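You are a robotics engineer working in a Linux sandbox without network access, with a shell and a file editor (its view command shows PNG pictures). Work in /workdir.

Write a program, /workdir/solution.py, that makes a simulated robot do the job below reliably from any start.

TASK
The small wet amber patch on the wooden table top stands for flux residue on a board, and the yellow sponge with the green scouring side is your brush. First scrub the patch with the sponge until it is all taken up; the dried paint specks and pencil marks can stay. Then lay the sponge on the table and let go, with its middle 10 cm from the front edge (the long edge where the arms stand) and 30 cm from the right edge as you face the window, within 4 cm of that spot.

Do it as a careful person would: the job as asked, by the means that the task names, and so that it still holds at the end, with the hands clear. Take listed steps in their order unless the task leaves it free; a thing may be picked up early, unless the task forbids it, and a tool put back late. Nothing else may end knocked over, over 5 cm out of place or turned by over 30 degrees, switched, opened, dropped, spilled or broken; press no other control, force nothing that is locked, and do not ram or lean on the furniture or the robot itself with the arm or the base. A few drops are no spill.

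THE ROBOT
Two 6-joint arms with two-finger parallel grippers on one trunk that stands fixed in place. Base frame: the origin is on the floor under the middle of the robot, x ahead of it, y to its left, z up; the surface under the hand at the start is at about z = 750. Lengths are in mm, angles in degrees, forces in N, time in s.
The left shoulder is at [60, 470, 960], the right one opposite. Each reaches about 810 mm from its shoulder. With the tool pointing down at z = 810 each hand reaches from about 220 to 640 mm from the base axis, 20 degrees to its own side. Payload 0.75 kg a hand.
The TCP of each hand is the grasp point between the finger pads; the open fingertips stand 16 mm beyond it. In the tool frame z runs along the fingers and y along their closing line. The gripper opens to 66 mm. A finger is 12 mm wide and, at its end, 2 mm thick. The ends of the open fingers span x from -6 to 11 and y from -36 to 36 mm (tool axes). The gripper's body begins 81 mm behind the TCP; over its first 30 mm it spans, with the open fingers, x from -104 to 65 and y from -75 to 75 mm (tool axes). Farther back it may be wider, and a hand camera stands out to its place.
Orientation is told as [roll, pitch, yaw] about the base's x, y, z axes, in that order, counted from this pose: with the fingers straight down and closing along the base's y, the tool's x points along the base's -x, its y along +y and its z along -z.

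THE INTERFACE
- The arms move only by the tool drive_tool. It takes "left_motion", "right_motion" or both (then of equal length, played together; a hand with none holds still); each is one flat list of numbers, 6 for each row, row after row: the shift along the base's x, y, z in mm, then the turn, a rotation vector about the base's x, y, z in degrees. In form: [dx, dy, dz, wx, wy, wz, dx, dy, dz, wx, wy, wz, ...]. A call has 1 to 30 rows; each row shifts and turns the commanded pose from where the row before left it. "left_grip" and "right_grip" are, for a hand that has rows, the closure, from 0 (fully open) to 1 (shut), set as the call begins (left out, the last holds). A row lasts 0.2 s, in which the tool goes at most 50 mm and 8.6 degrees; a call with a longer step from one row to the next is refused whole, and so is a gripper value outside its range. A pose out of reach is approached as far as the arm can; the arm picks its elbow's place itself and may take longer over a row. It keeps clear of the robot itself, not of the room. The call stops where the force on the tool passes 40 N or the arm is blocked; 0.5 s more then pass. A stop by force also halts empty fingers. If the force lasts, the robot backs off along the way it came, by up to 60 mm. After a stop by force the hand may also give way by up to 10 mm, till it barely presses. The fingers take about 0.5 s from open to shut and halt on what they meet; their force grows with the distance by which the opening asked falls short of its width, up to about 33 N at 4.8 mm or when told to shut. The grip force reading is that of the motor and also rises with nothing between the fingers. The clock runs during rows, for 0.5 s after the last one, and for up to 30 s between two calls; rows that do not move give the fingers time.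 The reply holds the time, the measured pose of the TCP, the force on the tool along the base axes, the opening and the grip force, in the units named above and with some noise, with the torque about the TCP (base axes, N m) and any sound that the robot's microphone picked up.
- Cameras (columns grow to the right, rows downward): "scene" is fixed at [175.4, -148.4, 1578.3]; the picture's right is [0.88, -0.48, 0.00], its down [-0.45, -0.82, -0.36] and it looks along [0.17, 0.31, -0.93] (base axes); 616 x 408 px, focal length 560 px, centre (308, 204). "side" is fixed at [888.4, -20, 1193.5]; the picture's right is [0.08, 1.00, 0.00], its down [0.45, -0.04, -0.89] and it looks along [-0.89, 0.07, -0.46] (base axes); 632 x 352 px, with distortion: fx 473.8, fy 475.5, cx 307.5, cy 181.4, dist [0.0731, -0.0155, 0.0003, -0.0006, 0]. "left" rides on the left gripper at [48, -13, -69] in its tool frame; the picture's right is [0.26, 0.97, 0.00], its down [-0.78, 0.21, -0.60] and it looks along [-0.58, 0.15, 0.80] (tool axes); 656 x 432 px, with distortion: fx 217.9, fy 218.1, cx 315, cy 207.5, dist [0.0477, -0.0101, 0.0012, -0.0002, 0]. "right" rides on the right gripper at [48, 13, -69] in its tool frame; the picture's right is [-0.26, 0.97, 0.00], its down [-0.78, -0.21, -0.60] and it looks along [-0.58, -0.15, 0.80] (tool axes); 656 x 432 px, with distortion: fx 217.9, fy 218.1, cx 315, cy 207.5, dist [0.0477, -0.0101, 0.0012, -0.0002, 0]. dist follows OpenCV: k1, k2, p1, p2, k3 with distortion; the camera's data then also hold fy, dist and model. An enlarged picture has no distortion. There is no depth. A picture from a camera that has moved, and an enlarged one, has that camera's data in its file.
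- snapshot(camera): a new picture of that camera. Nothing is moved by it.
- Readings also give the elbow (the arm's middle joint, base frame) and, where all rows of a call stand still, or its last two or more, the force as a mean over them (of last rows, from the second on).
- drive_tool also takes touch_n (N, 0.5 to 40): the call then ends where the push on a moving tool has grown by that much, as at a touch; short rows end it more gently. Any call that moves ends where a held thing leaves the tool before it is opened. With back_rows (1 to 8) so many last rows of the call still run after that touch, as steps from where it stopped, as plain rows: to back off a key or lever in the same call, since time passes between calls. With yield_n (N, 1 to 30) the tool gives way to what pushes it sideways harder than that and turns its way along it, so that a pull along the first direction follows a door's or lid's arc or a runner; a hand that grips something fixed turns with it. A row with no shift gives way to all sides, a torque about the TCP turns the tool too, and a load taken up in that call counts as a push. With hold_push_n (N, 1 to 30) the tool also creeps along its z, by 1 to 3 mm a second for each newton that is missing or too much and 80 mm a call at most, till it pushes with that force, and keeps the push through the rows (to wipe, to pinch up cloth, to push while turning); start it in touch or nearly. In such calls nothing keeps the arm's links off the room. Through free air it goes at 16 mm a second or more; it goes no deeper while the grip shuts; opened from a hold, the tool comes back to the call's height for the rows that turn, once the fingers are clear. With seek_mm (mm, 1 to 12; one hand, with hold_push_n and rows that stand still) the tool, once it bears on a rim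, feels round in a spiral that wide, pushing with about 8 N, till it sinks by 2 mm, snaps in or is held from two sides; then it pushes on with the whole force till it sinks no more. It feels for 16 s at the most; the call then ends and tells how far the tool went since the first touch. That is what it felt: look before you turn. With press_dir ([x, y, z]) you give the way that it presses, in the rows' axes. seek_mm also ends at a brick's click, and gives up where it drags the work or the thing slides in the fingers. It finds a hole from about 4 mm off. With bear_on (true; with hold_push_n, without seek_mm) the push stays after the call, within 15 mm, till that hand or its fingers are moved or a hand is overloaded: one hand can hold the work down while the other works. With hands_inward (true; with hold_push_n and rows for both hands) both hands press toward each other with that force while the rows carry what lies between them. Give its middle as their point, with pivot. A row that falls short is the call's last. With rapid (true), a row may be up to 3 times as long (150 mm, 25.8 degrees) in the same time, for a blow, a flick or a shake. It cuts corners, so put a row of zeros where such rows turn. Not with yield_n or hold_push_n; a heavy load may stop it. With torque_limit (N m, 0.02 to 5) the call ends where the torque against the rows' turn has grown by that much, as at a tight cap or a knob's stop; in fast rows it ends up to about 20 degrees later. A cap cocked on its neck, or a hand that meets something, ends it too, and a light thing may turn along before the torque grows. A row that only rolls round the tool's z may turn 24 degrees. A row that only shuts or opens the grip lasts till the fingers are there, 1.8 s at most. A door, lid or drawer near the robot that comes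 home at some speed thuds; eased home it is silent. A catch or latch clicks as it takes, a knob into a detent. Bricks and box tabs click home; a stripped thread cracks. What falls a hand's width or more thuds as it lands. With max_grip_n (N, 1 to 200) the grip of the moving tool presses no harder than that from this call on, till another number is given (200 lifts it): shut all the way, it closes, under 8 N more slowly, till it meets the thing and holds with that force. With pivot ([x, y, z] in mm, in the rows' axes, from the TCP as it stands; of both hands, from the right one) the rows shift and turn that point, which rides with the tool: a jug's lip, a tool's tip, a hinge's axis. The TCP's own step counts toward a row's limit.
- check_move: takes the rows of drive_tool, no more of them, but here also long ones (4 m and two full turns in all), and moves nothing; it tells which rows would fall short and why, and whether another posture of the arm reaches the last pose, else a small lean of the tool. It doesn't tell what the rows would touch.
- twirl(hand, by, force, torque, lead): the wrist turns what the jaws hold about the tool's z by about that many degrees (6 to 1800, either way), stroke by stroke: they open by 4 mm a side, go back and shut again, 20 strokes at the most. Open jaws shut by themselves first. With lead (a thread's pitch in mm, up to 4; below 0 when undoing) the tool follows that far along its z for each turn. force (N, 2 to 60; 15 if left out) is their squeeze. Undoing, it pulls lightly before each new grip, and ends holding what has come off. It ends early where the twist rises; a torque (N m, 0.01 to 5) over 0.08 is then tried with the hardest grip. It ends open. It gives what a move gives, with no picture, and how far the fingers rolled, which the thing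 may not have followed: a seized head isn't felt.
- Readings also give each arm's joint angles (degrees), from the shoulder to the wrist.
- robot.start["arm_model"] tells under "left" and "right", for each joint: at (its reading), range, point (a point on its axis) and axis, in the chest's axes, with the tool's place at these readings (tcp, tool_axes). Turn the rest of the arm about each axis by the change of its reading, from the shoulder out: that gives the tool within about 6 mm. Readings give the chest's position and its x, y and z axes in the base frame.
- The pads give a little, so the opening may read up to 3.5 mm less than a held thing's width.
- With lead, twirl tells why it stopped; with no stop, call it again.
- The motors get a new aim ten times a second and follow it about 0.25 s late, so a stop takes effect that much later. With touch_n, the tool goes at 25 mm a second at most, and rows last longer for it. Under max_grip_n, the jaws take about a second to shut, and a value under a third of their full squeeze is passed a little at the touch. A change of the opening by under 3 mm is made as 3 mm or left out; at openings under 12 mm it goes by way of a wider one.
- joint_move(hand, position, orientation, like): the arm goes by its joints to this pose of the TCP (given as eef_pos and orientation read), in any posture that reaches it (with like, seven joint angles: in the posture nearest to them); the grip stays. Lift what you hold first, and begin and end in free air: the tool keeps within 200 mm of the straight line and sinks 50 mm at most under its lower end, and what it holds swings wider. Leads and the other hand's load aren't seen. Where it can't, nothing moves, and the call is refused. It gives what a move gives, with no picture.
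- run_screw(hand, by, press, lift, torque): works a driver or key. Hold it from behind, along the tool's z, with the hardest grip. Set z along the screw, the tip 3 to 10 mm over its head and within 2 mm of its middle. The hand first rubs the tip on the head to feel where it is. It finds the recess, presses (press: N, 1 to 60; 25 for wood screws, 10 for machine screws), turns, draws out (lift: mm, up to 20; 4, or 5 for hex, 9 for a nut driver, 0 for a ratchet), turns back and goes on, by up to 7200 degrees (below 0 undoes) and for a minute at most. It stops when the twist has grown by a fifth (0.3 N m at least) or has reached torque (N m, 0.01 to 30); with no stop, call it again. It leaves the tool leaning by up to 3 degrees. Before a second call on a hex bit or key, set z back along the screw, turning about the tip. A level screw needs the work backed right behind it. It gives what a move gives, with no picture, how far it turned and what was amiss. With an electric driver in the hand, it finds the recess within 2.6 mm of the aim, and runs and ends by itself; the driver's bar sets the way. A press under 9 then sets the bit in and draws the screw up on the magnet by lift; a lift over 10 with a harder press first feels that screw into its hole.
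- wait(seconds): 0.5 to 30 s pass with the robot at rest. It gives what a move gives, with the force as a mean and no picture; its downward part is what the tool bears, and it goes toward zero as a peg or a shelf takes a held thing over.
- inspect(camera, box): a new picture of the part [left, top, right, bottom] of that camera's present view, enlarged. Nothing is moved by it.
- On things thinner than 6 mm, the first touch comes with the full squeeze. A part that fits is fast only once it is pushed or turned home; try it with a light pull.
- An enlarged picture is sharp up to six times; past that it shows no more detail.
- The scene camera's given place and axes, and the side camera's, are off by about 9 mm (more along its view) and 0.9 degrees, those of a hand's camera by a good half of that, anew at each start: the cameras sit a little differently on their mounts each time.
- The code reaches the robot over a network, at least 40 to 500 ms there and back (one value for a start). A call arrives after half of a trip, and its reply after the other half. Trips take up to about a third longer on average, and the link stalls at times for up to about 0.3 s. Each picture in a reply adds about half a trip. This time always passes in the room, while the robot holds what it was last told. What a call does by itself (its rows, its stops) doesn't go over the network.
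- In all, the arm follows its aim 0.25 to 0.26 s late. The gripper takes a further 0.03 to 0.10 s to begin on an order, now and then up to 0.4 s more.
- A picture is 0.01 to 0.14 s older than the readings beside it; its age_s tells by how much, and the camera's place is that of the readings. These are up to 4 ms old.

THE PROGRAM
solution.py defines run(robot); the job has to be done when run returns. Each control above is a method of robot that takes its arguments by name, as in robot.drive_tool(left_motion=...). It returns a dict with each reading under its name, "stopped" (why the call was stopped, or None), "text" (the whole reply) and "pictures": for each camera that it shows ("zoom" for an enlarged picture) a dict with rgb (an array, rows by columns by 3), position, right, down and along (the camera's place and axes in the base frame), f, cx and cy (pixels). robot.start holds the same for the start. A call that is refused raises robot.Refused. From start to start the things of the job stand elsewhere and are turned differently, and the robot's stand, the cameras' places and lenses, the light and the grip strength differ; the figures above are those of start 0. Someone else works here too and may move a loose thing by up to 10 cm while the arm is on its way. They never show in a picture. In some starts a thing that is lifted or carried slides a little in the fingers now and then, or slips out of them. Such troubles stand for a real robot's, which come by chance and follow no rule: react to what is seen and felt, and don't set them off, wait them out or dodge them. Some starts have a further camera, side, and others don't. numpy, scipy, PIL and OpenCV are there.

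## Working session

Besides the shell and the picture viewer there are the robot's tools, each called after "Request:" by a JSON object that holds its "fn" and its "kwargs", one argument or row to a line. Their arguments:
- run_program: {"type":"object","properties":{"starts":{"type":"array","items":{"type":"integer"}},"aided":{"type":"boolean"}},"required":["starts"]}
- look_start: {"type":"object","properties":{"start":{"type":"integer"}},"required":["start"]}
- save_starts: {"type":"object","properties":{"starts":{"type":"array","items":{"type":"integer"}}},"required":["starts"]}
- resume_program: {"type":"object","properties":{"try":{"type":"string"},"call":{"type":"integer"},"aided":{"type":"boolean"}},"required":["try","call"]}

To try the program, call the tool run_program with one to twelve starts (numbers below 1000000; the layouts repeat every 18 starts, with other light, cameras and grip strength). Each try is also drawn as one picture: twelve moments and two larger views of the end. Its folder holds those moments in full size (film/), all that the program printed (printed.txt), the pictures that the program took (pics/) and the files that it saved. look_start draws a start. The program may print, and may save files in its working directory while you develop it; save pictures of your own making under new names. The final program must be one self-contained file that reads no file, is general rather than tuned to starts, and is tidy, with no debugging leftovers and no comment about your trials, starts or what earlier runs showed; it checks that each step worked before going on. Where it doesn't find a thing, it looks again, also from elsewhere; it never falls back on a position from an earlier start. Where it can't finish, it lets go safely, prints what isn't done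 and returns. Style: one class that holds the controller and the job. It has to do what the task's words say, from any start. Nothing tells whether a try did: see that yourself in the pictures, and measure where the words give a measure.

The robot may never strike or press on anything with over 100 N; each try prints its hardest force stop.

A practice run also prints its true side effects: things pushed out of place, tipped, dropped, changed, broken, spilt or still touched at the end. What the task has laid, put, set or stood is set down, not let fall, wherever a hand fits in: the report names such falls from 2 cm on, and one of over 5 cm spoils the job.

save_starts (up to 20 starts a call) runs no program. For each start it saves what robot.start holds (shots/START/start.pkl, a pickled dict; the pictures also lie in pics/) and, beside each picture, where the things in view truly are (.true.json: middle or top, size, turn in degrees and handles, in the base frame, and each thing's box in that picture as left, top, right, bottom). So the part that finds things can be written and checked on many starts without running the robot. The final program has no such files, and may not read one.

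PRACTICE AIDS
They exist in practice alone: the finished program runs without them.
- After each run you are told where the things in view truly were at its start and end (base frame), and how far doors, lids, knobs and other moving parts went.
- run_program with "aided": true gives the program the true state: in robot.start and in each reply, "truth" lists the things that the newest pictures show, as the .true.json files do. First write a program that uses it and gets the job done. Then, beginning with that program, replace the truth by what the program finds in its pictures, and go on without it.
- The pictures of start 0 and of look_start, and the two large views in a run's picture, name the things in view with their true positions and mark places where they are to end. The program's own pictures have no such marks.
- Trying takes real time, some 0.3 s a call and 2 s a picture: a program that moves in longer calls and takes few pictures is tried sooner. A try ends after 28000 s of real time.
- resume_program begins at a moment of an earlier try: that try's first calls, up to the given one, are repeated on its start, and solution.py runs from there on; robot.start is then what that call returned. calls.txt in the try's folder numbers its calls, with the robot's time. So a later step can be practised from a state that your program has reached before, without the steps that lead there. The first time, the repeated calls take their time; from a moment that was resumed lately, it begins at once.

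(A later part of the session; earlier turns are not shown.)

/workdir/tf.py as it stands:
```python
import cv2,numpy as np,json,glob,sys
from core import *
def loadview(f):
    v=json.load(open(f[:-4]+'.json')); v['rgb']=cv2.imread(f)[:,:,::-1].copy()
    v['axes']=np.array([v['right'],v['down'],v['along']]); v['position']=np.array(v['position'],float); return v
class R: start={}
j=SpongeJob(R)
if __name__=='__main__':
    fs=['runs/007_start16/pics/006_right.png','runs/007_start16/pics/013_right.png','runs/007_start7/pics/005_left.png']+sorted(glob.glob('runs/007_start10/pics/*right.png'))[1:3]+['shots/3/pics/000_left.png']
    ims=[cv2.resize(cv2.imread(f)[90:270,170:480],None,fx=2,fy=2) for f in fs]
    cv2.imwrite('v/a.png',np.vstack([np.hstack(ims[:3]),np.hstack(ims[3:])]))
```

Request:
{"fn": "run_program", "kwargs": {
  "starts": [123473,555012,555013,555014,555015,555016,555017,555018,555019,555020]
}}

```text
start 123473: the program ran to its end; ended at 272 s after 175 calls; force stops 0; side effects: none; picture: runs/035_start123473/film.png
truly, at the start (base frame, mm): sponge middle [330.0, -100.0, 766.0]; painting table top [600.0, 350.0, 750.0], turned -90.0 degrees; shape worksheet middle [575.0, -150.0, 750.0], its own corners [[465.0, -5.0, 750.0], [475.0, -302.0, 750.0], [685.0, -295.0, 750.0], [675.0, 2.0, 750.0]], 100% lying open; fine brush middle [551.0, 115.0, 759.0], turned 0.0 degrees; round brush middle [551.0, 137.0, 760.0], turned 0.0 degrees; thick brush middle [551.0, 93.0, 761.0], turned 0.0 degrees; brush rest middle [595.0, 115.0, 758.0], turned -90.0 degrees; jar cap middle [572.0, 356.0, 783.0], turned 148.0 degrees; paint jar middle [572.0, 356.0, 768.0], turned 148.0 degrees; letter worksheet middle [587.0, 359.0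, 750.0], its own corners [[482.0, 507.0, 750.0], [482.0, 210.0, 750.0], [692.0, 210.0, 750.0], [692.0, 507.0, 750.0]], 100% lying open; mixing dish middle [775.0, -90.0, 765.0], turned -90.0 degrees
truly, at the end (base frame, mm): sponge middle [282.0, -71.0, 766.0]; jar cap middle [519.0, 374.0, 783.0], turned -55.0 degrees; paint jar middle [519.0, 374.0, 768.0], turned -55.0 degrees; letter worksheet middle [587.0, 359.0, 750.0], its own corners [[482.0, 507.0, 750.0], [482.0, 210.0, 750.0], [692.0, 210.0, 750.0], [692.0, 507.0, 750.0]], 100% lying open
The sponge lies 92 mm from the front edge and 301 mm from the right edge.
Done: the patch is gone and the sponge is on its spot.

start 555012: the program ran to its end; ended at 326 s after 211 calls; force stops 0; side effects: none; picture: runs/035_start555012/film.png
truly, at the start (base frame, mm): sponge middle [383.0, -31.0, 766.0]; painting table top [650.0, 400.0, 750.0], turned -90.0 degrees; fine brush middle [602.0, 165.0, 759.0], turned 0.0 degrees; round brush middle [602.0, 187.0, 760.0], turned 0.0 degrees; thick brush middle [602.0, 143.0, 761.0], turned 0.0 degrees; brush rest middle [645.0, 165.0, 758.0], turned -90.0 degrees; jar cap middle [569.0, 424.0, 783.0], turned -55.0 degrees; paint jar middle [622.0, 406.0, 768.0], turned 147.0 degrees; letter worksheet middle [637.0, 409.0, 750.0], its own corners [[532.0, 557.0, 750.0], [532.0, 260.0, 750.0], [742.0, 260.0, 750.0], [742.0, 557.0, 750.0]], 100% lying open; shape worksheet middle [625.0, -100.0, 750.0], its own corners [[515.0, 45.0, 750.0], [525.0, -252.0, 750.0], [735.0, -245.0, 750.0], [725.0, 52.0, 750.0]], 100% lying open; paint jar middle [587.0, 484.0, 768.0], turned -90.0 degrees; paint jar middle [621.0, 485.0, 768.0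], turned -90.0 degrees
truly, at the end (base frame, mm): sponge middle [345.0, -18.0, 766.0]; painting table top [650.0, 400.0, 750.0], turned -90.0 degrees; paint jar middle [569.0, 424.0, 768.0], turned -55.0 degrees; paint jar middle [622.0, 406.0, 768.0], turned 147.0 degrees; letter worksheet middle [637.0, 409.0, 750.0], its own corners [[532.0, 557.0, 750.0], [532.0, 260.0, 750.0], [742.0, 260.0, 750.0], [742.0, 557.0, 750.0]], 100% lying open
The sponge clings to the fingers; setting it down again.
The sponge lies 104 mm from the front edge and 308 mm from the right edge.
Done: the patch is gone and the sponge is on its spot.

start 555013: the program ran to its end; ended at 344 s after 196 calls; force stops 0; side effects: none; picture: runs/035_start555013/film.png
truly, at the start (base frame, mm): sponge middle [365.0, -96.0, 766.0]; painting table top [650.0, 400.0, 750.0], turned -90.0 degrees; shape worksheet middle [625.0, -100.0, 750.0], its own corners [[515.0, 45.0, 750.0], [525.0, -252.0, 750.0], [735.0, -245.0, 750.0], [725.0, 52.0, 750.0]], 100% lying open
truly, at the end (base frame, mm): 
The sponge lies 104 mm from the front edge and 302 mm from the right edge.
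Done: the patch is gone and the sponge is on its spot.

start 555014: the program ran to its end; ended at 291 s after 198 calls; force stops 0; side effects: none; picture: runs/035_start555014/film.png
truly, at the start (base frame, mm): sponge middle [349.0, -73.0, 766.0]; painting table top [650.0, 350.0, 750.0], turned -90.0 degrees; round brush middle [602.0, 137.0, 760.0], turned 0.0 degrees; fine brush middle [602.0, 115.0, 759.0], turned 0.0 degrees; thick brush middle [601.0, 93.0, 761.0], turned 0.0 degrees; jar cap middle [569.0, 374.0, 783.0], turned -55.0 degrees; brush rest middle [645.0, 115.0, 758.0], turned -90.0 degrees; paint jar middle [569.0, 374.0, 768.0], turned -55.0 degrees; jar cap middle [622.0, 356.0, 783.0], turned 147.0 degrees; paint jar middle [622.0, 356.0, 768.0], turned 147.0 degrees; letter worksheet middle [637.0, 359.0, 750.0], its own corners [[532.0, 507.0, 750.0], [532.0, 210.0, 750.0], [742.0, 210.0, 750.0], [742.0, 507.0, 750.0]], 100% lying open; paint jar middle [587.0, 434.0, 768.0], turned -90.0 degrees; paint jar middle [621.0, 435.0, 768.0], turned -90.0 degrees; paint jar middle [654.0, 435.0, 768.0], turned -90.0 degrees; shape worksheet middle [625.0, -150.0, 750.0], its own corners [[515.0, -5.0, 750.0], [525.0, -302.0, 750.0], [735.0, -295.0, 750.0], [725.0, 2.0, 750.0]], 100% lying open; paint jar middle [689.0, 436.0, 768.0], turned -90.0 degrees
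truly, at the end (base frame, mm): sponge middle [352.0, -66.0, 766.0]; painting table top [650.0, 350.0, 750.0], turned -90.0 degrees; jar cap middle [569.0, 374.0, 783.0], turned -55.0 degrees; paint jar middle [569.0, 374.0, 768.0], turned -55.0 degrees; paint jar middle [587.0, 434.0, 768.0], turned -90.0 degrees; jar cap middle [622.0, 356.0, 783.0], turned 147.0 degrees; paint jar middle [621.0, 435.0, 768.0], turned -90.0 degrees; paint jar middle [622.0, 356.0, 768.0], turned 147.0 degrees; letter worksheet middle [637.0, 359.0, 750.0], its own corners [[532.0, 507.0, 750.0], [532.0, 210.0, 750.0], [742.0, 210.0, 750.0], [742.0, 507.0, 750.0]], 100% lying open; paint jar middle [654.0, 435.0, 768.0], turned -90.0 degrees
The sponge lies 105 mm from the front edge and 295 mm from the right edge.
Done: the patch is gone and the sponge is on its spot.

start 555015: the program ran to its end; ended at 323 s after 206 calls; force stops 0; side effects: none; picture: runs/035_start555015/film.png
truly, at the start (base frame, mm): sponge middle [426.0, -70.0, 766.0]; painting table top [650.0, 350.0, 750.0], turned -90.0 degrees; fine brush middle [602.0, 115.0, 759.0], turned 0.0 degrees; round brush middle [602.0, 137.0, 760.0], turned 0.0 degrees; thick brush middle [601.0, 93.0, 761.0], turned 0.0 degrees; brush rest middle [645.0, 115.0, 758.0], turned -90.0 degrees; jar cap middle [569.0, 374.0, 783.0], turned -55.0 degrees; shape worksheet middle [625.0, -150.0, 750.0], its own corners [[515.0, -5.0, 750.0], [525.0, -302.0, 750.0], [735.0, -295.0, 750.0], [725.0, 2.0, 750.0]], 100% lying open; paint jar middle [569.0, 374.0, 768.0], turned -55.0 degrees; jar cap middle [622.0, 356.0, 783.0], turned 147.0 degrees; paint jar middle [622.0, 356.0, 768.0], turned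 147.0 degrees
truly, at the end (base frame, mm): 
The sponge clings to the fingers; setting it down again.
The sponge lies 108 mm from the front edge and 310 mm from the right edge.
Done: the patch is gone and the sponge is on its spot.

start 555016: the program ran to its end; ended at 334 s after 189 calls; force stops 0; side effects: none; picture: runs/035_start555016/film.png
truly, at the start (base frame, mm): sponge middle [409.0, -106.0, 766.0]; painting table top [650.0, 350.0, 750.0], turned -90.0 degrees; fine brush middle [602.0, 115.0, 759.0], turned 0.0 degrees; round brush middle [602.0, 137.0, 760.0], turned 0.0 degrees; thick brush middle [601.0, 93.0, 761.0], turned 0.0 degrees; brush rest middle [645.0, 115.0, 758.0], turned -90.0 degrees; jar cap middle [569.0, 374.0, 783.0], turned -55.0 degrees; shape worksheet middle [625.0, -150.0, 750.0], its own corners [[515.0, -5.0, 750.0], [525.0, -302.0, 750.0], [735.0, -295.0, 750.0], [725.0, 2.0, 750.0]], 100% lying open; paint jar middle [569.0, 374.0, 768.0], turned -55.0 degrees
truly, at the end (base frame, mm): 
The sponge clings to the fingers; setting it down again.
The sponge lies 91 mm from the front edge and 303 mm from the right edge.
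Done: the patch is gone and the sponge is on its spot.

start 555017: the program ran to its end; ended at 200 s after 125 calls; force stops 0; side effects: none; picture: runs/035_start555017/film.png
truly, at the start (base frame, mm): sponge middle [353.0, -151.0, 766.0]; painting table top [600.0, 400.0, 750.0], turned -90.0 degrees; fine brush middle [552.0, 165.0, 759.0], turned 0.0 degrees; thick brush middle [552.0, 143.0, 761.0], turned 0.0 degrees; round brush middle [552.0, 187.0, 760.0], turned 0.0 degrees; brush rest middle [595.0, 165.0, 758.0], turned -90.0 degrees; shape worksheet middle [575.0, -100.0, 750.0], its own corners [[465.0, 45.0, 750.0], [475.0, -252.0, 750.0], [685.0, -245.0, 750.0], [675.0, 52.0, 750.0]], 100% lying open; jar cap middle [519.0, 424.0, 783.0], turned -55.0 degrees; paint jar middle [519.0, 424.0, 768.0], turned -55.0 degrees; jar cap middle [572.0, 406.0, 783.0], turned 147.0 degrees; paint jar middle [572.0, 406.0, 768.0], turned 147.0 degrees
truly, at the end (base frame, mm): 
The sponge lies 116 mm from the front edge and 308 mm from the right edge.
Done: the patch is gone and the sponge is on its spot.

start 555018: the program ran to its end; ended at 322 s after 216 calls; force stops 0; side effects: none; picture: runs/035_start555018/film.png
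truly, at the start (base frame, mm): sponge middle [265.0, -157.0, 766.0]; painting table top [600.0, 300.0, 750.0], turned -90.0 degrees; fine brush middle [551.0, 65.0, 759.0], turned 0.0 degrees; round brush middle [551.0, 87.0, 760.0], turned 0.0 degrees; thick brush middle [551.0, 43.0, 761.0], turned 0.0 degrees; brush rest middle [595.0, 65.0, 758.0], turned -90.0 degrees; jar cap middle [519.0, 324.0, 783.0], turned -55.0 degrees; paint jar middle [519.0, 324.0, 768.0], turned -55.0 degrees; shape worksheet middle [575.0, -200.0, 750.0], its own corners [[465.0, -55.0, 750.0], [475.0, -352.0, 750.0], [685.0, -345.0, 750.0], [675.0, -48.0, 750.0]], 100% lying open; jar cap middle [572.0, 306.0, 783.0], turned 148.0 degrees; paint jar middle [572.0, 306.0, 768.0], turned 148.0 degrees; letter worksheet middle [587.0, 309.0, 750.0], its own corners [[482.0, 457.0, 750.0], [482.0, 160.0, 750.0], [692.0, 160.0, 750.0], [692.0, 457.0, 750.0]], 100% lying open
truly, at the end (base frame, mm): sponge middle [303.0, -116.0, 766.0]; painting table top [600.0, 300.0, 750.0], turned -90.0 degrees; jar cap middle [519.0, 324.0, 783.0], turned -55.0 degrees; paint jar middle [519.0, 324.0, 768.0], turned -55.0 degrees; jar cap middle [572.0, 306.0, 783.0], turned 148.0 degrees; paint jar middle [572.0, 306.0, 768.0], turned 148.0 degrees; letter worksheet middle [587.0, 309.0, 750.0], its own corners [[482.0, 457.0, 750.0], [482.0, 160.0, 750.0], [692.0, 160.0, 750.0], [692.0, 457.0, 750.0]], 100% lying open; shape worksheet middle [575.0, -200.0, 750.0], its own corners [[465.0, -55.0, 750.0], [475.0, -352.0, 750.0], [685.0, -345.0, 750.0], [675.0, -48.0, 750.0]], 100% lying open
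The sponge lies 103 mm from the front edge and 303 mm from the right edge.
Done: the patch is gone and the sponge is on its spot.

start 555019: the program ran to its end; ended at 299 s after 172 calls; force stops 0; side effects: none; picture: runs/035_start555019/film.png
truly, at the start (base frame, mm): sponge middle [230.0, 21.0, 766.0]; painting table top [550.0, 400.0, 750.0], turned -90.0 degrees; jar cap middle [469.0, 424.0, 783.0], turned -55.0 degrees; jar cap middle [522.0, 406.0, 783.0], turned 147.0 degrees; paint jar middle [469.0, 424.0, 768.0], turned -55.0 degrees; paint jar middle [522.0, 406.0, 768.0], turned 147.0 degrees; paint jar middle [487.0, 484.0, 768.0], turned -90.0 degrees; letter worksheet middle [537.0, 409.0, 750.0], its own corners [[432.0, 557.0, 750.0], [432.0, 260.0, 750.0], [642.0, 260.0, 750.0], [642.0, 557.0, 750.0]], 100% lying open; paint jar middle [521.0, 485.0, 768.0], turned -90.0 degrees; paint jar middle [554.0, 486.0, 768.0], turned -90.0 degrees; round brush middle [502.0, 187.0, 760.0], turned 0.0 degrees; paint jar middle [589.0, 486.0, 768.0], turned -90.0 degrees; fine brush middle [502.0, 165.0, 759.0], turned 0.0 degrees; shape worksheet middle [525.0, -100.0, 750.0], its own corners [[415.0, 45.0, 750.0], [425.0, -252.0, 750.0], [635.0, -245.0, 750.0], [625.0, 52.0, 750.0]], 100% lying open; brush rest middle [545.0, 165.0, 758.0], turned -90.0 degrees; thick brush middle [502.0, 143.0, 761.0], turned 0.0 degrees
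truly, at the end (base frame, mm): 
The sponge lies 97 mm from the front edge and 305 mm from the right edge.
Done: the patch is gone and the sponge is on its spot.

start 555020: the program ran to its end; ended at 213 s after 109 calls; force stops 0; side effects: none; picture: runs/035_start555020/film.png
truly, at the start (base frame, mm): sponge middle [284.0, -4.0, 766.0]; painting table top [600.0, 400.0, 750.0], turned -90.0 degrees; jar cap middle [519.0, 424.0, 783.0], turned -55.0 degrees; paint jar middle [519.0, 424.0, 768.0], turned -55.0 degrees; round brush middle [552.0, 187.0, 760.0], turned 0.0 degrees; jar cap middle [572.0, 406.0, 783.0], turned 147.0 degrees; fine brush middle [552.0, 165.0, 759.0], turned 0.0 degrees; thick brush middle [552.0, 143.0, 761.0], turned 0.0 degrees; paint jar middle [572.0, 406.0, 768.0], turned 147.0 degrees; brush rest middle [595.0, 165.0, 758.0], turned -90.0 degrees; letter worksheet middle [587.0, 409.0, 750.0], its own corners [[482.0, 557.0, 750.0], [482.0, 260.0, 750.0], [692.0, 260.0, 750.0], [692.0, 557.0, 750.0]], 100% lying open; paint jar middle [537.0, 484.0, 768.0], turned -90.0 degrees; paint jar middle [571.0, 485.0, 768.0], turned -90.0 degrees; shape worksheet middle [575.0, -100.0, 750.0], its own corners [[465.0, 45.0, 750.0], [475.0, -252.0, 750.0], [685.0, -245.0, 750.0], [675.0, 52.0, 750.0]], 100% lying open; paint jar middle [604.0, 485.0, 768.0], turned -90.0 degrees; paint jar middle [639.0, 486.0, 768.0], turned -90.0 degrees
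truly, at the end (base frame, mm): sponge middle [314.0, -26.0, 766.0]; painting table top [600.0, 400.0, 750.0], turned -90.0 degrees; jar cap middle [519.0, 424.0, 783.0], turned -55.0 degrees; paint jar middle [519.0, 424.0, 768.0], turned -55.0 degrees; jar cap middle [572.0, 406.0, 783.0], turned 147.0 degrees; paint jar middle [537.0, 484.0, 768.0], turned -90.0 degrees; paint jar middle [572.0, 406.0, 768.0], turned 147.0 degrees; paint jar middle [571.0, 485.0, 768.0], turned -90.0 degrees; letter worksheet middle [587.0, 409.0, 750.0], its own corners [[482.0, 557.0, 750.0], [482.0, 260.0, 750.0], [692.0, 260.0, 750.0], [692.0, 557.0, 750.0]], 100% lying open; paint jar middle [604.0, 485.0, 768.0], turned -90.0 degrees; round brush middle [552.0, 187.0, 760.0], turned 0.0 degrees; fine brush middle [552.0, 165.0, 759.0], turned 0.0 degrees; paint jar middle [639.0, 486.0, 768.0], turned -90.0 degrees
The sponge clings to the fingers; setting it down again.
The sponge lies 119 mm from the front edge and 294 mm from the right edge.
Done: the patch is gone and the sponge is on its spot.
```

```bash
cd /workdir && cmp runs/035_start555020/solution.py solution.py && echo "same file" && python3 verify.py runs/035_start*
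```

```text
same file
123473 layout 11 goal [290 -70] end [282. -72.] miss 8 
555012 layout 0 goal [340 -20] end [344. -17.] miss 5 
555013 layout 1 goal [340 -20] end [348. -19.] miss 8 
555014 layout 2 goal [340 -70] end [352. -66.] miss 13 
555015 layout 3 goal [340 -70] end [351. -55.] miss 19 
555016 layout 4 goal [340 -70] end [333. -71.] miss 7 
555017 layout 5 goal [290 -20] end [311. -11.] miss 23 
555018 layout 6 goal [ 290 -120] end [ 304. -114.] miss 15 
555019 layout 7 goal [240 -20] end [249. -16.] miss 10 
555020 layout 8 goal [290 -20] end [314. -26.] miss 24 
```

View /workdir/v/a.png

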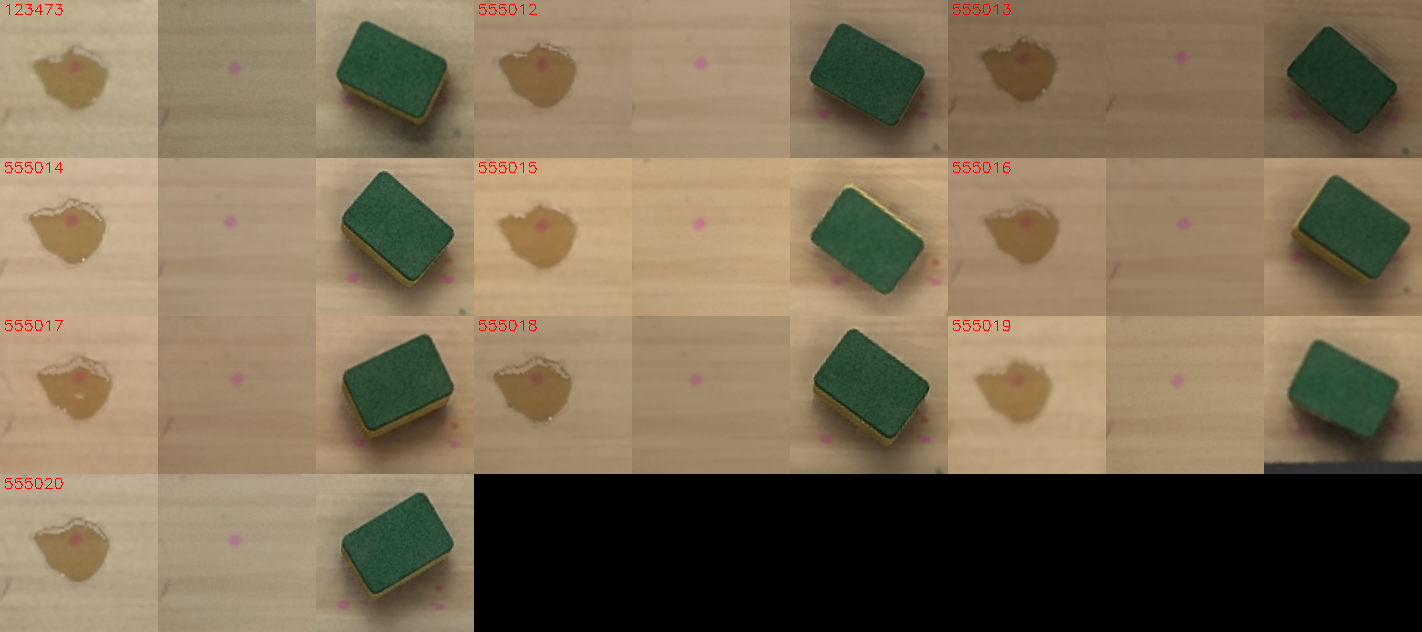

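Request:
{"fn": "run_program", "kwargs": {
  "starts": [555021,555022,555023,555024,555025,555026,555027,555028,555029]
}}

```text
start 555021: the program ran to its end; ended at 310 s after 173 calls; force stops 0; side effects: none; picture: runs/036_start555021/film.png
truly, at the start (base frame, mm): sponge middle [371.0, -16.0, 766.0]; painting table top [650.0, 350.0, 750.0], turned -90.0 degrees; fine brush middle [602.0, 115.0, 759.0], turned 0.0 degrees; round brush middle [602.0, 137.0, 760.0], turned 0.0 degrees; thick brush middle [601.0, 93.0, 761.0], turned 0.0 degrees; brush rest middle [645.0, 115.0, 758.0], turned -90.0 degrees; jar cap middle [569.0, 374.0, 783.0], turned -55.0 degrees; paint jar middle [569.0, 374.0, 768.0], turned -55.0 degrees; paint jar middle [622.0, 356.0, 768.0], turned 147.0 degrees; letter worksheet middle [637.0, 359.0, 750.0], its own corners [[532.0, 507.0, 750.0], [532.0, 210.0, 750.0], [742.0, 210.0, 750.0], [742.0, 507.0, 750.0]], 100% lying open; shape worksheet middle [625.0, -150.0, 750.0], its own corners [[515.0, -5.0, 750.0], [525.0, -302.0, 750.0], [735.0, -295.0, 750.0], [725.0, 2.0, 750.0]], 100% lying open; rinsing glass middle [800.0, 135.0, 796.0], turned -90.0 degrees
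truly, at the end (base frame, mm): sponge middle [342.0, -67.0, 766.0]; painting table top [650.0, 350.0, 750.0], turned -90.0 degrees; jar cap middle [569.0, 374.0, 783.0], turned -55.0 degrees; paint jar middle [569.0, 374.0, 768.0], turned -55.0 degrees; paint jar middle [587.0, 434.0, 768.0], turned -90.0 degrees; jar cap middle [622.0, 356.0, 783.0], turned 147.0 degrees; paint jar middle [621.0, 435.0, 768.0], turned -90.0 degrees; paint jar middle [622.0, 356.0, 768.0], turned 147.0 degrees; letter worksheet middle [637.0, 359.0, 750.0], its own corners [[532.0, 507.0, 750.0], [532.0, 210.0, 750.0], [742.0, 210.0, 750.0], [742.0, 507.0, 750.0]], 100% lying open; paint jar middle [654.0, 435.0, 768.0], turned -90.0 degrees
The sponge lies 99 mm from the front edge and 304 mm from the right edge.
Done: the patch is gone and the sponge is on its spot.

start 555022: the program ran to its end; ended at 293 s after 182 calls; force stops 0; side effects: none; picture: runs/036_start555022/film.png
truly, at the start (base frame, mm): sponge middle [410.0, -230.0, 766.0]; painting table top [650.0, 300.0, 750.0], turned -90.0 degrees; shape worksheet middle [625.0, -200.0, 750.0], its own corners [[515.0, -55.0, 750.0], [525.0, -352.0, 750.0], [735.0, -345.0, 750.0], [725.0, -48.0, 750.0]], 100% lying open; fine brush middle [602.0, 65.0, 759.0], turned 0.0 degrees; round brush middle [602.0, 87.0, 760.0], turned 0.0 degrees; thick brush middle [601.0, 43.0, 761.0], turned 0.0 degrees; brush rest middle [645.0, 65.0, 758.0], turned -90.0 degrees; jar cap middle [569.0, 324.0, 783.0], turned -55.0 degrees; paint jar middle [569.0, 324.0, 768.0], turned -55.0 degrees; jar cap middle [622.0, 306.0, 783.0], turned 147.0 degrees; paint jar middle [622.0, 306.0, 768.0], turned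 147.0 degrees
truly, at the end (base frame, mm): sponge middle [344.0, -118.0, 766.0]; painting table top [650.0, 300.0, 750.0], turned -90.0 degrees; jar cap middle [569.0, 324.0, 783.0], turned -55.0 degrees; paint jar middle [569.0, 324.0, 768.0], turned -55.0 degrees; paint jar middle [587.0, 384.0, 768.0], turned -90.0 degrees; jar cap middle [622.0, 306.0, 783.0], turned 147.0 degrees; paint jar middle [621.0, 385.0, 768.0], turned -90.0 degrees; paint jar middle [622.0, 306.0, 768.0], turned 147.0 degrees; paint jar middle [653.0, 385.0, 768.0], turned -90.0 degrees; letter worksheet middle [637.0, 309.0, 750.0], its own corners [[532.0, 457.0, 750.0], [532.0, 160.0, 750.0], [742.0, 160.0, 750.0], [742.0, 457.0, 750.0]], 100% lying open
The sponge lies 98 mm from the front edge and 305 mm from the right edge.
Done: the patch is gone and the sponge is on its spot.

start 555023: the program ran to its end; ended at 288 s after 186 calls; force stops 0; side effects: none; picture: runs/036_start555023/film.png
truly, at the start (base frame, mm): sponge middle [330.0, -100.0, 766.0]; painting table top [600.0, 350.0, 750.0], turned -90.0 degrees; fine brush middle [551.0, 115.0, 759.0], turned 0.0 degrees; round brush middle [551.0, 137.0, 760.0], turned 0.0 degrees; thick brush middle [551.0, 93.0, 761.0], turned 0.0 degrees; brush rest middle [595.0, 115.0, 758.0], turned -90.0 degrees; shape worksheet middle [575.0, -150.0, 750.0], its own corners [[465.0, -5.0, 750.0], [475.0, -302.0, 750.0], [685.0, -295.0, 750.0], [675.0, 2.0, 750.0]], 100% lying open; jar cap middle [519.0, 374.0, 783.0], turned -55.0 degrees; paint jar middle [519.0, 374.0, 768.0], turned -55.0 degrees; jar cap middle [572.0, 356.0, 783.0], turned 148.0 degrees; paint jar middle [572.0,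 356.0, 768.0], turned 148.0 degrees; letter worksheet middle [587.0, 359.0, 750.0], its own corners [[482.0, 507.0, 750.0], [482.0, 210.0, 750.0], [692.0, 210.0, 750.0], [692.0, 507.0, 750.0]], 100% lying open
truly, at the end (base frame, mm): sponge middle [280.0, -73.0, 766.0]; painting table top [600.0, 350.0, 750.0], turned -90.0 degrees; jar cap middle [519.0, 374.0, 783.0], turned -55.0 degrees; paint jar middle [519.0, 374.0, 768.0], turned -55.0 degrees; paint jar middle [537.0, 434.0, 768.0], turned -90.0 degrees; jar cap middle [572.0, 356.0, 783.0], turned 148.0 degrees; paint jar middle [570.0, 435.0, 768.0], turned -90.0 degrees; paint jar middle [572.0, 356.0, 768.0], turned 148.0 degrees; letter worksheet middle [587.0, 359.0, 750.0], its own corners [[482.0, 507.0, 750.0], [482.0, 210.0, 750.0], [692.0, 210.0, 750.0], [692.0, 507.0, 750.0]], 100% lying open; shape worksheet middle [575.0, -150.0, 750.0], its own corners [[465.0, -5.0, 750.0], [475.0, -302.0, 750.0], [685.0, -295.0, 750.0], [675.0, 2.0, 750.0]], 100% lying open
The sponge lies 90 mm from the front edge and 299 mm from the right edge.
Done: the patch is gone and the sponge is on its spot.

start 555024: the program ran to its end; ended at 306 s after 185 calls; force stops 0; side effects: none; picture: runs/036_start555024/film.png
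truly, at the start (base frame, mm): sponge middle [385.0, -200.0, 766.0]; painting table top [600.0, 300.0, 750.0], turned -90.0 degrees; shape worksheet middle [575.0, -200.0, 750.0], its own corners [[465.0, -55.0, 750.0], [475.0, -352.0, 750.0], [685.0, -345.0, 750.0], [675.0, -48.0, 750.0]], 100% lying open; fine brush middle [551.0, 65.0, 759.0], turned 0.0 degrees; round brush middle [551.0, 87.0, 760.0], turned 0.0 degrees; thick brush middle [551.0, 43.0, 761.0], turned 0.0 degrees; brush rest middle [595.0, 65.0, 758.0], turned -90.0 degrees; jar cap middle [519.0, 324.0, 783.0], turned -55.0 degrees; paint jar middle [519.0, 324.0, 768.0], turned -55.0 degrees; jar cap middle [572.0, 306.0, 783.0], turned 148.0 degrees; paint jar middle [572.0, 306.0, 768.0], turned 148.0 degrees; mixing dish middle [775.0, -140.0, 765.0], turned -90.0 degrees; letter worksheet middle [587.0, 309.0, 750.0], its own corners [[482.0, 457.0, 750.0], [482.0, 160.0, 750.0], [692.0, 160.0, 750.0], [692.0, 457.0, 750.0]], 100% lying open; paint jar middle [537.0, 384.0, 768.0], turned -90.0 degrees; rinsing glass middle [750.0, 85.0, 796.0], turned -90.0 degrees
truly, at the end (base frame, mm): sponge middle [286.0, -123.0, 766.0]; painting table top [600.0, 300.0, 750.0], turned -90.0 degrees; jar cap middle [519.0, 324.0, 783.0], turned -55.0 degrees; paint jar middle [519.0, 324.0, 768.0], turned -55.0 degrees; paint jar middle [537.0, 384.0, 768.0], turned -90.0 degrees; jar cap middle [572.0, 306.0, 783.0], turned 148.0 degrees; paint jar middle [570.0, 385.0, 768.0], turned -90.0 degrees; paint jar middle [572.0, 306.0, 768.0], turned 148.0 degrees; paint jar middle [603.0, 386.0, 768.0], turned -90.0 degrees; letter worksheet middle [587.0, 309.0, 750.0], its own corners [[482.0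, 457.0, 750.0], [482.0, 160.0, 750.0], [692.0, 160.0, 750.0], [692.0, 457.0, 750.0]], 100% lying open; shape worksheet middle [575.0, -200.0, 750.0], its own corners [[465.0, -55.0, 750.0], [475.0, -352.0, 750.0], [685.0, -345.0, 750.0], [675.0, -48.0, 750.0]], 100% lying open; paint jar middle [639.0, 387.0, 768.0], turned -90.0 degrees
The sponge lies 97 mm from the front edge and 303 mm from the right edge.
Done: the patch is gone and the sponge is on its spot.

start 555025: the program ran to its end; ended at 271 s after 181 calls; force stops 0; side effects: none; picture: runs/036_start555025/film.png
truly, at the start (base frame, mm): sponge middle [399.0, -119.0, 766.0]; painting table top [650.0, 300.0, 750.0], turned -90.0 degrees; shape worksheet middle [625.0, -200.0, 750.0], its own corners [[515.0, -55.0, 750.0], [525.0, -352.0, 750.0], [735.0, -345.0, 750.0], [725.0, -48.0, 750.0]], 100% lying open; thick brush middle [601.0, 43.0, 761.0], turned 0.0 degrees; fine brush middle [602.0, 65.0, 759.0], turned 0.0 degrees; round brush middle [602.0, 87.0, 760.0], turned 0.0 degrees
truly, at the end (base frame, mm): sponge middle [325.0, -121.0, 766.0]; paint jar middle [569.0, 324.0, 768.0], turned -55.0 degrees; letter worksheet middle [637.0, 309.0, 750.0], its own corners [[532.0, 457.0, 750.0], [532.0, 160.0, 750.0], [742.0, 160.0, 750.0], [742.0, 457.0, 750.0]], 100% lying open
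The sponge lies 88 mm from the front edge and 305 mm from the right edge.
Done: the patch is gone and the sponge is on its spot.

start 555026: the program ran to its end; ended at 310 s after 189 calls; force stops 0; side effects: none; picture: runs/036_start555026/film.png
truly, at the start (base frame, mm): sponge middle [404.0, -118.0, 766.0]; painting table top [600.0, 350.0, 750.0], turned -90.0 degrees; fine brush middle [552.0, 115.0, 759.0], turned 0.0 degrees; round brush middle [552.0, 137.0, 760.0], turned 0.0 degrees; thick brush middle [551.0, 93.0, 761.0], turned 0.0 degrees; shape worksheet middle [575.0, -150.0, 750.0], its own corners [[465.0, -5.0, 750.0], [475.0, -302.0, 750.0], [685.0, -295.0, 750.0], [675.0, 2.0, 750.0]], 100% lying open; brush rest middle [595.0, 115.0, 758.0], turned -90.0 degrees; paint jar middle [519.0, 374.0, 768.0], turned -55.0 degrees; jar cap middle [572.0, 356.0, 783.0], turned 147.0 degrees; paint jar middle [572.0, 356.0, 768.0], turned 147.0 degrees; letter worksheet middle [587.0, 359.0, 750.0], its own corners [[482.0, 507.0, 750.0], [482.0, 210.0, 750.0], [692.0, 210.0, 750.0], [692.0, 507.0, 750.0]], 100% lying open; paint jar middle [537.0, 434.0, 768.0], turned -90.0 degrees
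truly, at the end (base frame, mm): sponge middle [292.0, -67.0, 766.0]; painting table top [600.0, 350.0, 750.0], turned -90.0 degrees; jar cap middle [519.0, 374.0, 783.0], turned -55.0 degrees; paint jar middle [519.0, 374.0, 768.0], turned -55.0 degrees; paint jar middle [537.0, 434.0, 768.0], turned -90.0 degrees; jar cap middle [572.0, 356.0, 783.0], turned 147.0 degrees; paint jar middle [571.0, 435.0, 768.0], turned -90.0 degrees; paint jar middle [572.0, 356.0, 768.0], turned 147.0 degrees; letter worksheet middle [587.0, 359.0, 750.0], its own corners [[482.0, 507.0, 750.0], [482.0, 210.0, 750.0], [692.0, 210.0, 750.0], [692.0, 507.0, 750.0]], 100% lying open; paint jar middle [604.0, 435.0, 768.0], turned -90.0 degrees; paint jar middle [639.0, 436.0, 768.0], turned -90.0 degrees
The sponge lies 95 mm from the front edge and 306 mm from the right edge.
Done: the patch is gone and the sponge is on its spot.

start 555027: the program ran to its end; ended at 383 s after 216 calls; force stops 0; side effects: none; picture: runs/036_start555027/film.png
truly, at the start (base frame, mm): sponge middle [318.0, -38.0, 766.0]; painting table top [600.0, 350.0, 750.0], turned -90.0 degrees; round brush middle [552.0, 137.0, 760.0], turned 0.0 degrees; fine brush middle [552.0, 115.0, 759.0], turned 0.0 degrees; thick brush middle [551.0, 93.0, 761.0], turned 0.0 degrees; jar cap middle [519.0, 374.0, 783.0], turned -55.0 degrees; paint jar middle [519.0, 374.0, 768.0], turned -55.0 degrees; brush rest middle [595.0, 115.0, 758.0], turned -90.0 degrees; jar cap middle [572.0, 356.0, 783.0], turned 147.0 degrees; paint jar middle [572.0, 356.0, 768.0], turned 147.0 degrees; letter worksheet middle [587.0, 359.0, 750.0], its own corners [[482.0, 507.0, 750.0], [482.0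, 210.0, 750.0], [692.0, 210.0, 750.0], [692.0, 507.0, 750.0]], 100% lying open; shape worksheet middle [575.0, -150.0, 750.0], its own corners [[465.0, -5.0, 750.0], [475.0, -302.0, 750.0], [685.0, -295.0, 750.0], [675.0, 2.0, 750.0]], 100% lying open; paint jar middle [537.0, 434.0, 768.0], turned -90.0 degrees; rinsing glass middle [750.0, 135.0, 796.0], turned -90.0 degrees
truly, at the end (base frame, mm): sponge middle [296.0, -55.0, 766.0]; painting table top [600.0, 350.0, 750.0], turned -90.0 degrees; jar cap middle [519.0, 374.0, 783.0], turned -55.0 degrees; paint jar middle [519.0, 374.0, 768.0], turned -55.0 degrees; paint jar middle [537.0, 434.0, 768.0], turned -90.0 degrees; jar cap middle [572.0, 356.0, 783.0], turned 147.0 degrees; paint jar middle [571.0, 435.0, 768.0], turned -90.0 degrees; paint jar middle [572.0, 356.0, 768.0], turned 147.0 degrees; letter worksheet middle [587.0, 359.0, 750.0], its own corners [[482.0, 507.0, 750.0], [482.0, 210.0, 750.0], [692.0, 210.0, 750.0], [692.0, 507.0, 750.0]], 100% lying open; paint jar middle [604.0, 435.0, 768.0], turned -90.0 degrees
The sponge clings to the fingers; setting it down again.
The sponge clings to the fingers; setting it down again.
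The sponge lies 104 mm from the front edge and 317 mm from the right edge.
Done: the patch is gone and the sponge is on its spot.

start 555028: the program ran to its end; ended at 325 s after 185 calls; force stops 0; side effects: none; picture: runs/036_start555028/film.png
truly, at the start (base frame, mm): sponge middle [336.0, -112.0, 766.0]; fine brush middle [502.0, 165.0, 759.0], turned 0.0 degrees; thick brush middle [502.0, 143.0, 761.0], turned 0.0 degrees; round brush middle [502.0, 187.0, 760.0], turned 0.0 degrees; brush rest middle [545.0, 165.0, 758.0], turned -90.0 degrees; paint jar middle [469.0, 424.0, 768.0], turned -55.0 degrees; shape worksheet middle [525.0, -100.0, 750.0], its own corners [[415.0, 45.0, 750.0], [425.0, -252.0, 750.0], [635.0, -245.0, 750.0], [625.0, 52.0, 750.0]], 100% lying open; letter worksheet middle [537.0, 409.0, 750.0], its own corners [[432.0, 557.0, 750.0], [432.0, 260.0, 750.0], [642.0, 260.0, 750.0], [642.0, 557.0, 750.0]], 100% lying open; rinsing glass middle [700.0, 185.0, 796.0], turned -90.0 degrees
truly, at the end (base frame, mm): sponge middle [245.0, -15.0, 766.0]; painting table top [550.0, 400.0, 750.0], turned -90.0 degrees; jar cap middle [469.0, 424.0, 783.0], turned -55.0 degrees; paint jar middle [469.0, 424.0, 768.0], turned -55.0 degrees; jar cap middle [522.0, 406.0, 783.0], turned 147.0 degrees; paint jar middle [522.0, 406.0, 768.0], turned 147.0 degrees; letter worksheet middle [537.0, 409.0, 750.0], its own corners [[432.0, 557.0, 750.0], [432.0, 260.0, 750.0], [642.0, 260.0, 750.0], [642.0, 557.0, 750.0]], 100% lying open; round brush middle [502.0, 187.0, 760.0], turned 0.0 degrees; fine brush middle [502.0, 165.0, 759.0], turned 0.0 degrees; thick brush middle [502.0, 143.0, 761.0], turned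 0.0 degrees; brush rest middle [545.0, 165.0, 758.0], turned -90.0 degrees
The sponge lies 93 mm from the front edge and 305 mm from the right edge.
Done: the patch is gone and the sponge is on its spot.

start 555029: the program ran to its end; ended at 288 s after 181 calls; force stops 0; side effects: none; picture: runs/036_start555029/film.png
truly, at the start (base frame, mm): sponge middle [351.0, -185.0, 766.0]; painting table top [600.0, 350.0, 750.0], turned -90.0 degrees; fine brush middle [552.0, 115.0, 759.0], turned 0.0 degrees; round brush middle [552.0, 137.0, 760.0], turned 0.0 degrees; thick brush middle [551.0, 93.0, 761.0], turned 0.0 degrees; brush rest middle [595.0, 115.0, 758.0], turned -90.0 degrees; jar cap middle [519.0, 374.0, 783.0], turned -55.0 degrees; jar cap middle [572.0, 356.0, 783.0], turned 147.0 degrees; paint jar middle [519.0, 374.0, 768.0], turned -55.0 degrees; paint jar middle [572.0, 356.0, 768.0], turned 147.0 degrees; letter worksheet middle [587.0, 359.0, 750.0], its own corners [[482.0, 507.0, 750.0], [482.0, 210.0, 750.0], [692.0, 210.0, 750.0], [692.0, 507.0, 750.0]], 100% lying open; shape worksheet middle [575.0, -150.0, 750.0], its own corners [[465.0, -5.0, 750.0], [475.0, -302.0, 750.0], [685.0, -295.0, 750.0], [675.0, 2.0, 750.0]], 100% lying open; paint jar middle [537.0, 434.0, 768.0], turned -90.0 degrees; paint jar middle [571.0, 435.0, 768.0], turned -90.0 degrees; rinsing glass middle [750.0, 135.0, 796.0], turned -90.0 degrees; paint jar middle [604.0, 435.0, 768.0], turned -90.0 degrees
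truly, at the end (base frame, mm): 
The sponge lies 100 mm from the front edge and 299 mm from the right edge.
Done: the patch is gone and the sponge is on its spot.
```

```bash
cd /workdir && cmp runs/036_start555029/solution.py solution.py && echo "same file" && python3 verify.py runs/036_start* && grep -c clings runs/03[56]_start*/printed.txt | awk -F: '{s+=$2; n+=($2>0)} END {print "clings",s,"in",n,"tries of",NR}'; echo "other troubles:"; grep -l -E "slipped|stands on|left;|Not done|could not" runs/03[56]_start*/printed.txt; grep -n -E "^(import|from|class|def) " solution.py; grep -n "#" solution.py | grep -v -- "-----"
```

```text
same file
555021 layout 9 goal [340 -70] end [342. -66.] miss 5 
555022 layout 10 goal [ 340 -120] end [ 346. -120.] miss 6 
555023 layout 11 goal [290 -70] end [281. -73.] miss 9 
555024 layout 12 goal [ 290 -120] end [ 286. -123.] miss 5 
555025 layout 13 goal [ 340 -120] end [ 325. -122.] miss 15 
555026 layout 14 goal [290 -70] end [289. -69.] miss 1 
555027 layout 15 goal [290 -70] end [297. -55.] miss 17 
555028 layout 16 goal [240 -20] end [242. -13.] miss 7 
555029 layout 17 goal [290 -70] end [292. -71.] miss 2 
clings 6 in 5 tries of 19
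other troubles:
5:import cv2
6:import numpy as np
7:from scipy.ndimage import median_filter
8:from scipy.optimize import least_squares
9:from scipy.spatial.transform import Rotation as Rot
34:class SpongeJob:
846:def run(robot):
12:LENGTH, WIDTH, HEIGHT = 93.5, 63.5, 32.0    # the sponge
13:FROM_EDGES = np.array([100.0, 300.0])       # where it is to end: from the front and the right edge
17:TOOL_DOWN = np.diag([-1.0, 1.0, -1.0])      # the tool's axes at orientation zero
18:FINGERTIP = np.array([0.0, 33.0, -16.0])    # inner edge of the open left finger, from a level hand's TCP
19:REACH = 580.0                               # from the shoulder, with the fingers straight down
20:HANDOVER = {"left": np.array([310.0, -10.0]),   # where that hand lays the sponge for the other one
26:GRIP_DEPTH = 20.0                           # of the fingertips under the sponge's top
27:LEAN = 15.0                                 # of the hand while its first finger goes down
28:CARRY = 34.0                                # of the TCP over the lying sponge's middle
29:SQUASH = 6.5                                # of the held sponge as it is set on the table
30:PUSH_N = 5.0                                # on the table while scrubbing
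31:STROKE = 45.0                               # to either side of the patch
38:        self.mount_error = {}       # hand -> its camera's true place and roll, against the given ones
39:        self.tilt = {hand: np.zeros(3) for hand in SIDE}    # what a level hand reads, in the arm's plane
40:        self.sponge = None          # its middle, where it last lay
43:        self.press_z = None         # TCP height at which the held sponge is pressed on the table
44:        self.patch = None           # its middle, for the hand that scrubs
45:        self.patch_in_scene = None  # its corners, for the scene camera
241:            centre = self.project(local, solids[-1][0])[0].astype(int) + [25 * side, 20]    # toward the finger's root
298:            greenness = green - np.maximum(red + level, 1.08 * red)     # glare may be faintly green too
442:        yellower, redder, lighter = (field - median_filter(field, size=(3, 51))     # along the wood's grain
522:        # The camera looks back toward the robot; for the front edge from so low that it sees under the base plate.
741:        for _ in range(10):     # take up the slack while the fingers are still shut
796:            if attempt % 2 and self.holds():    # a fresh grip may bear better
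```

View /workdir/v/a.png

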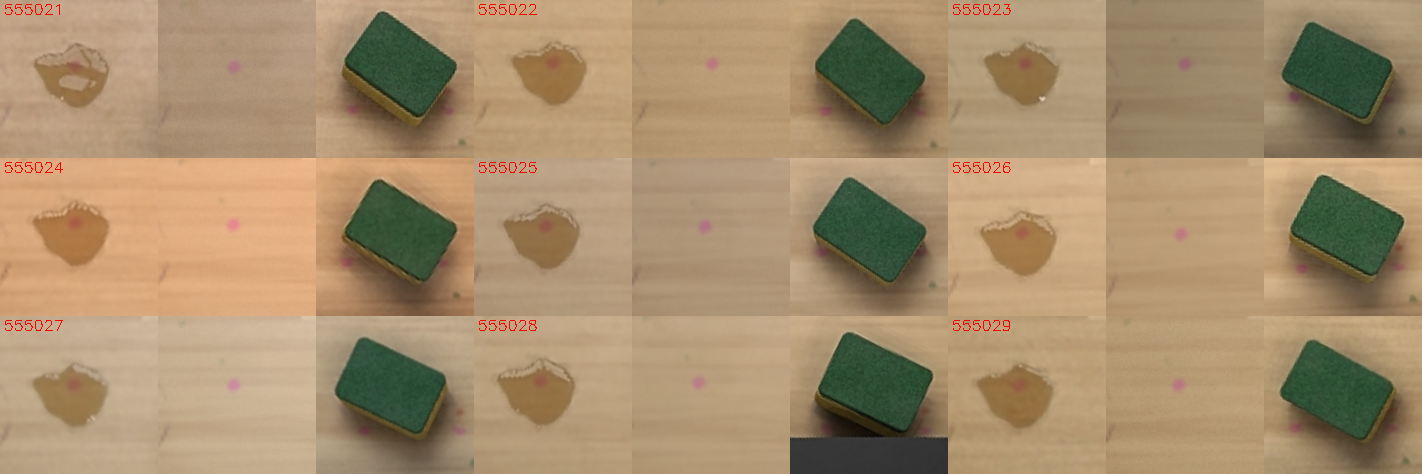

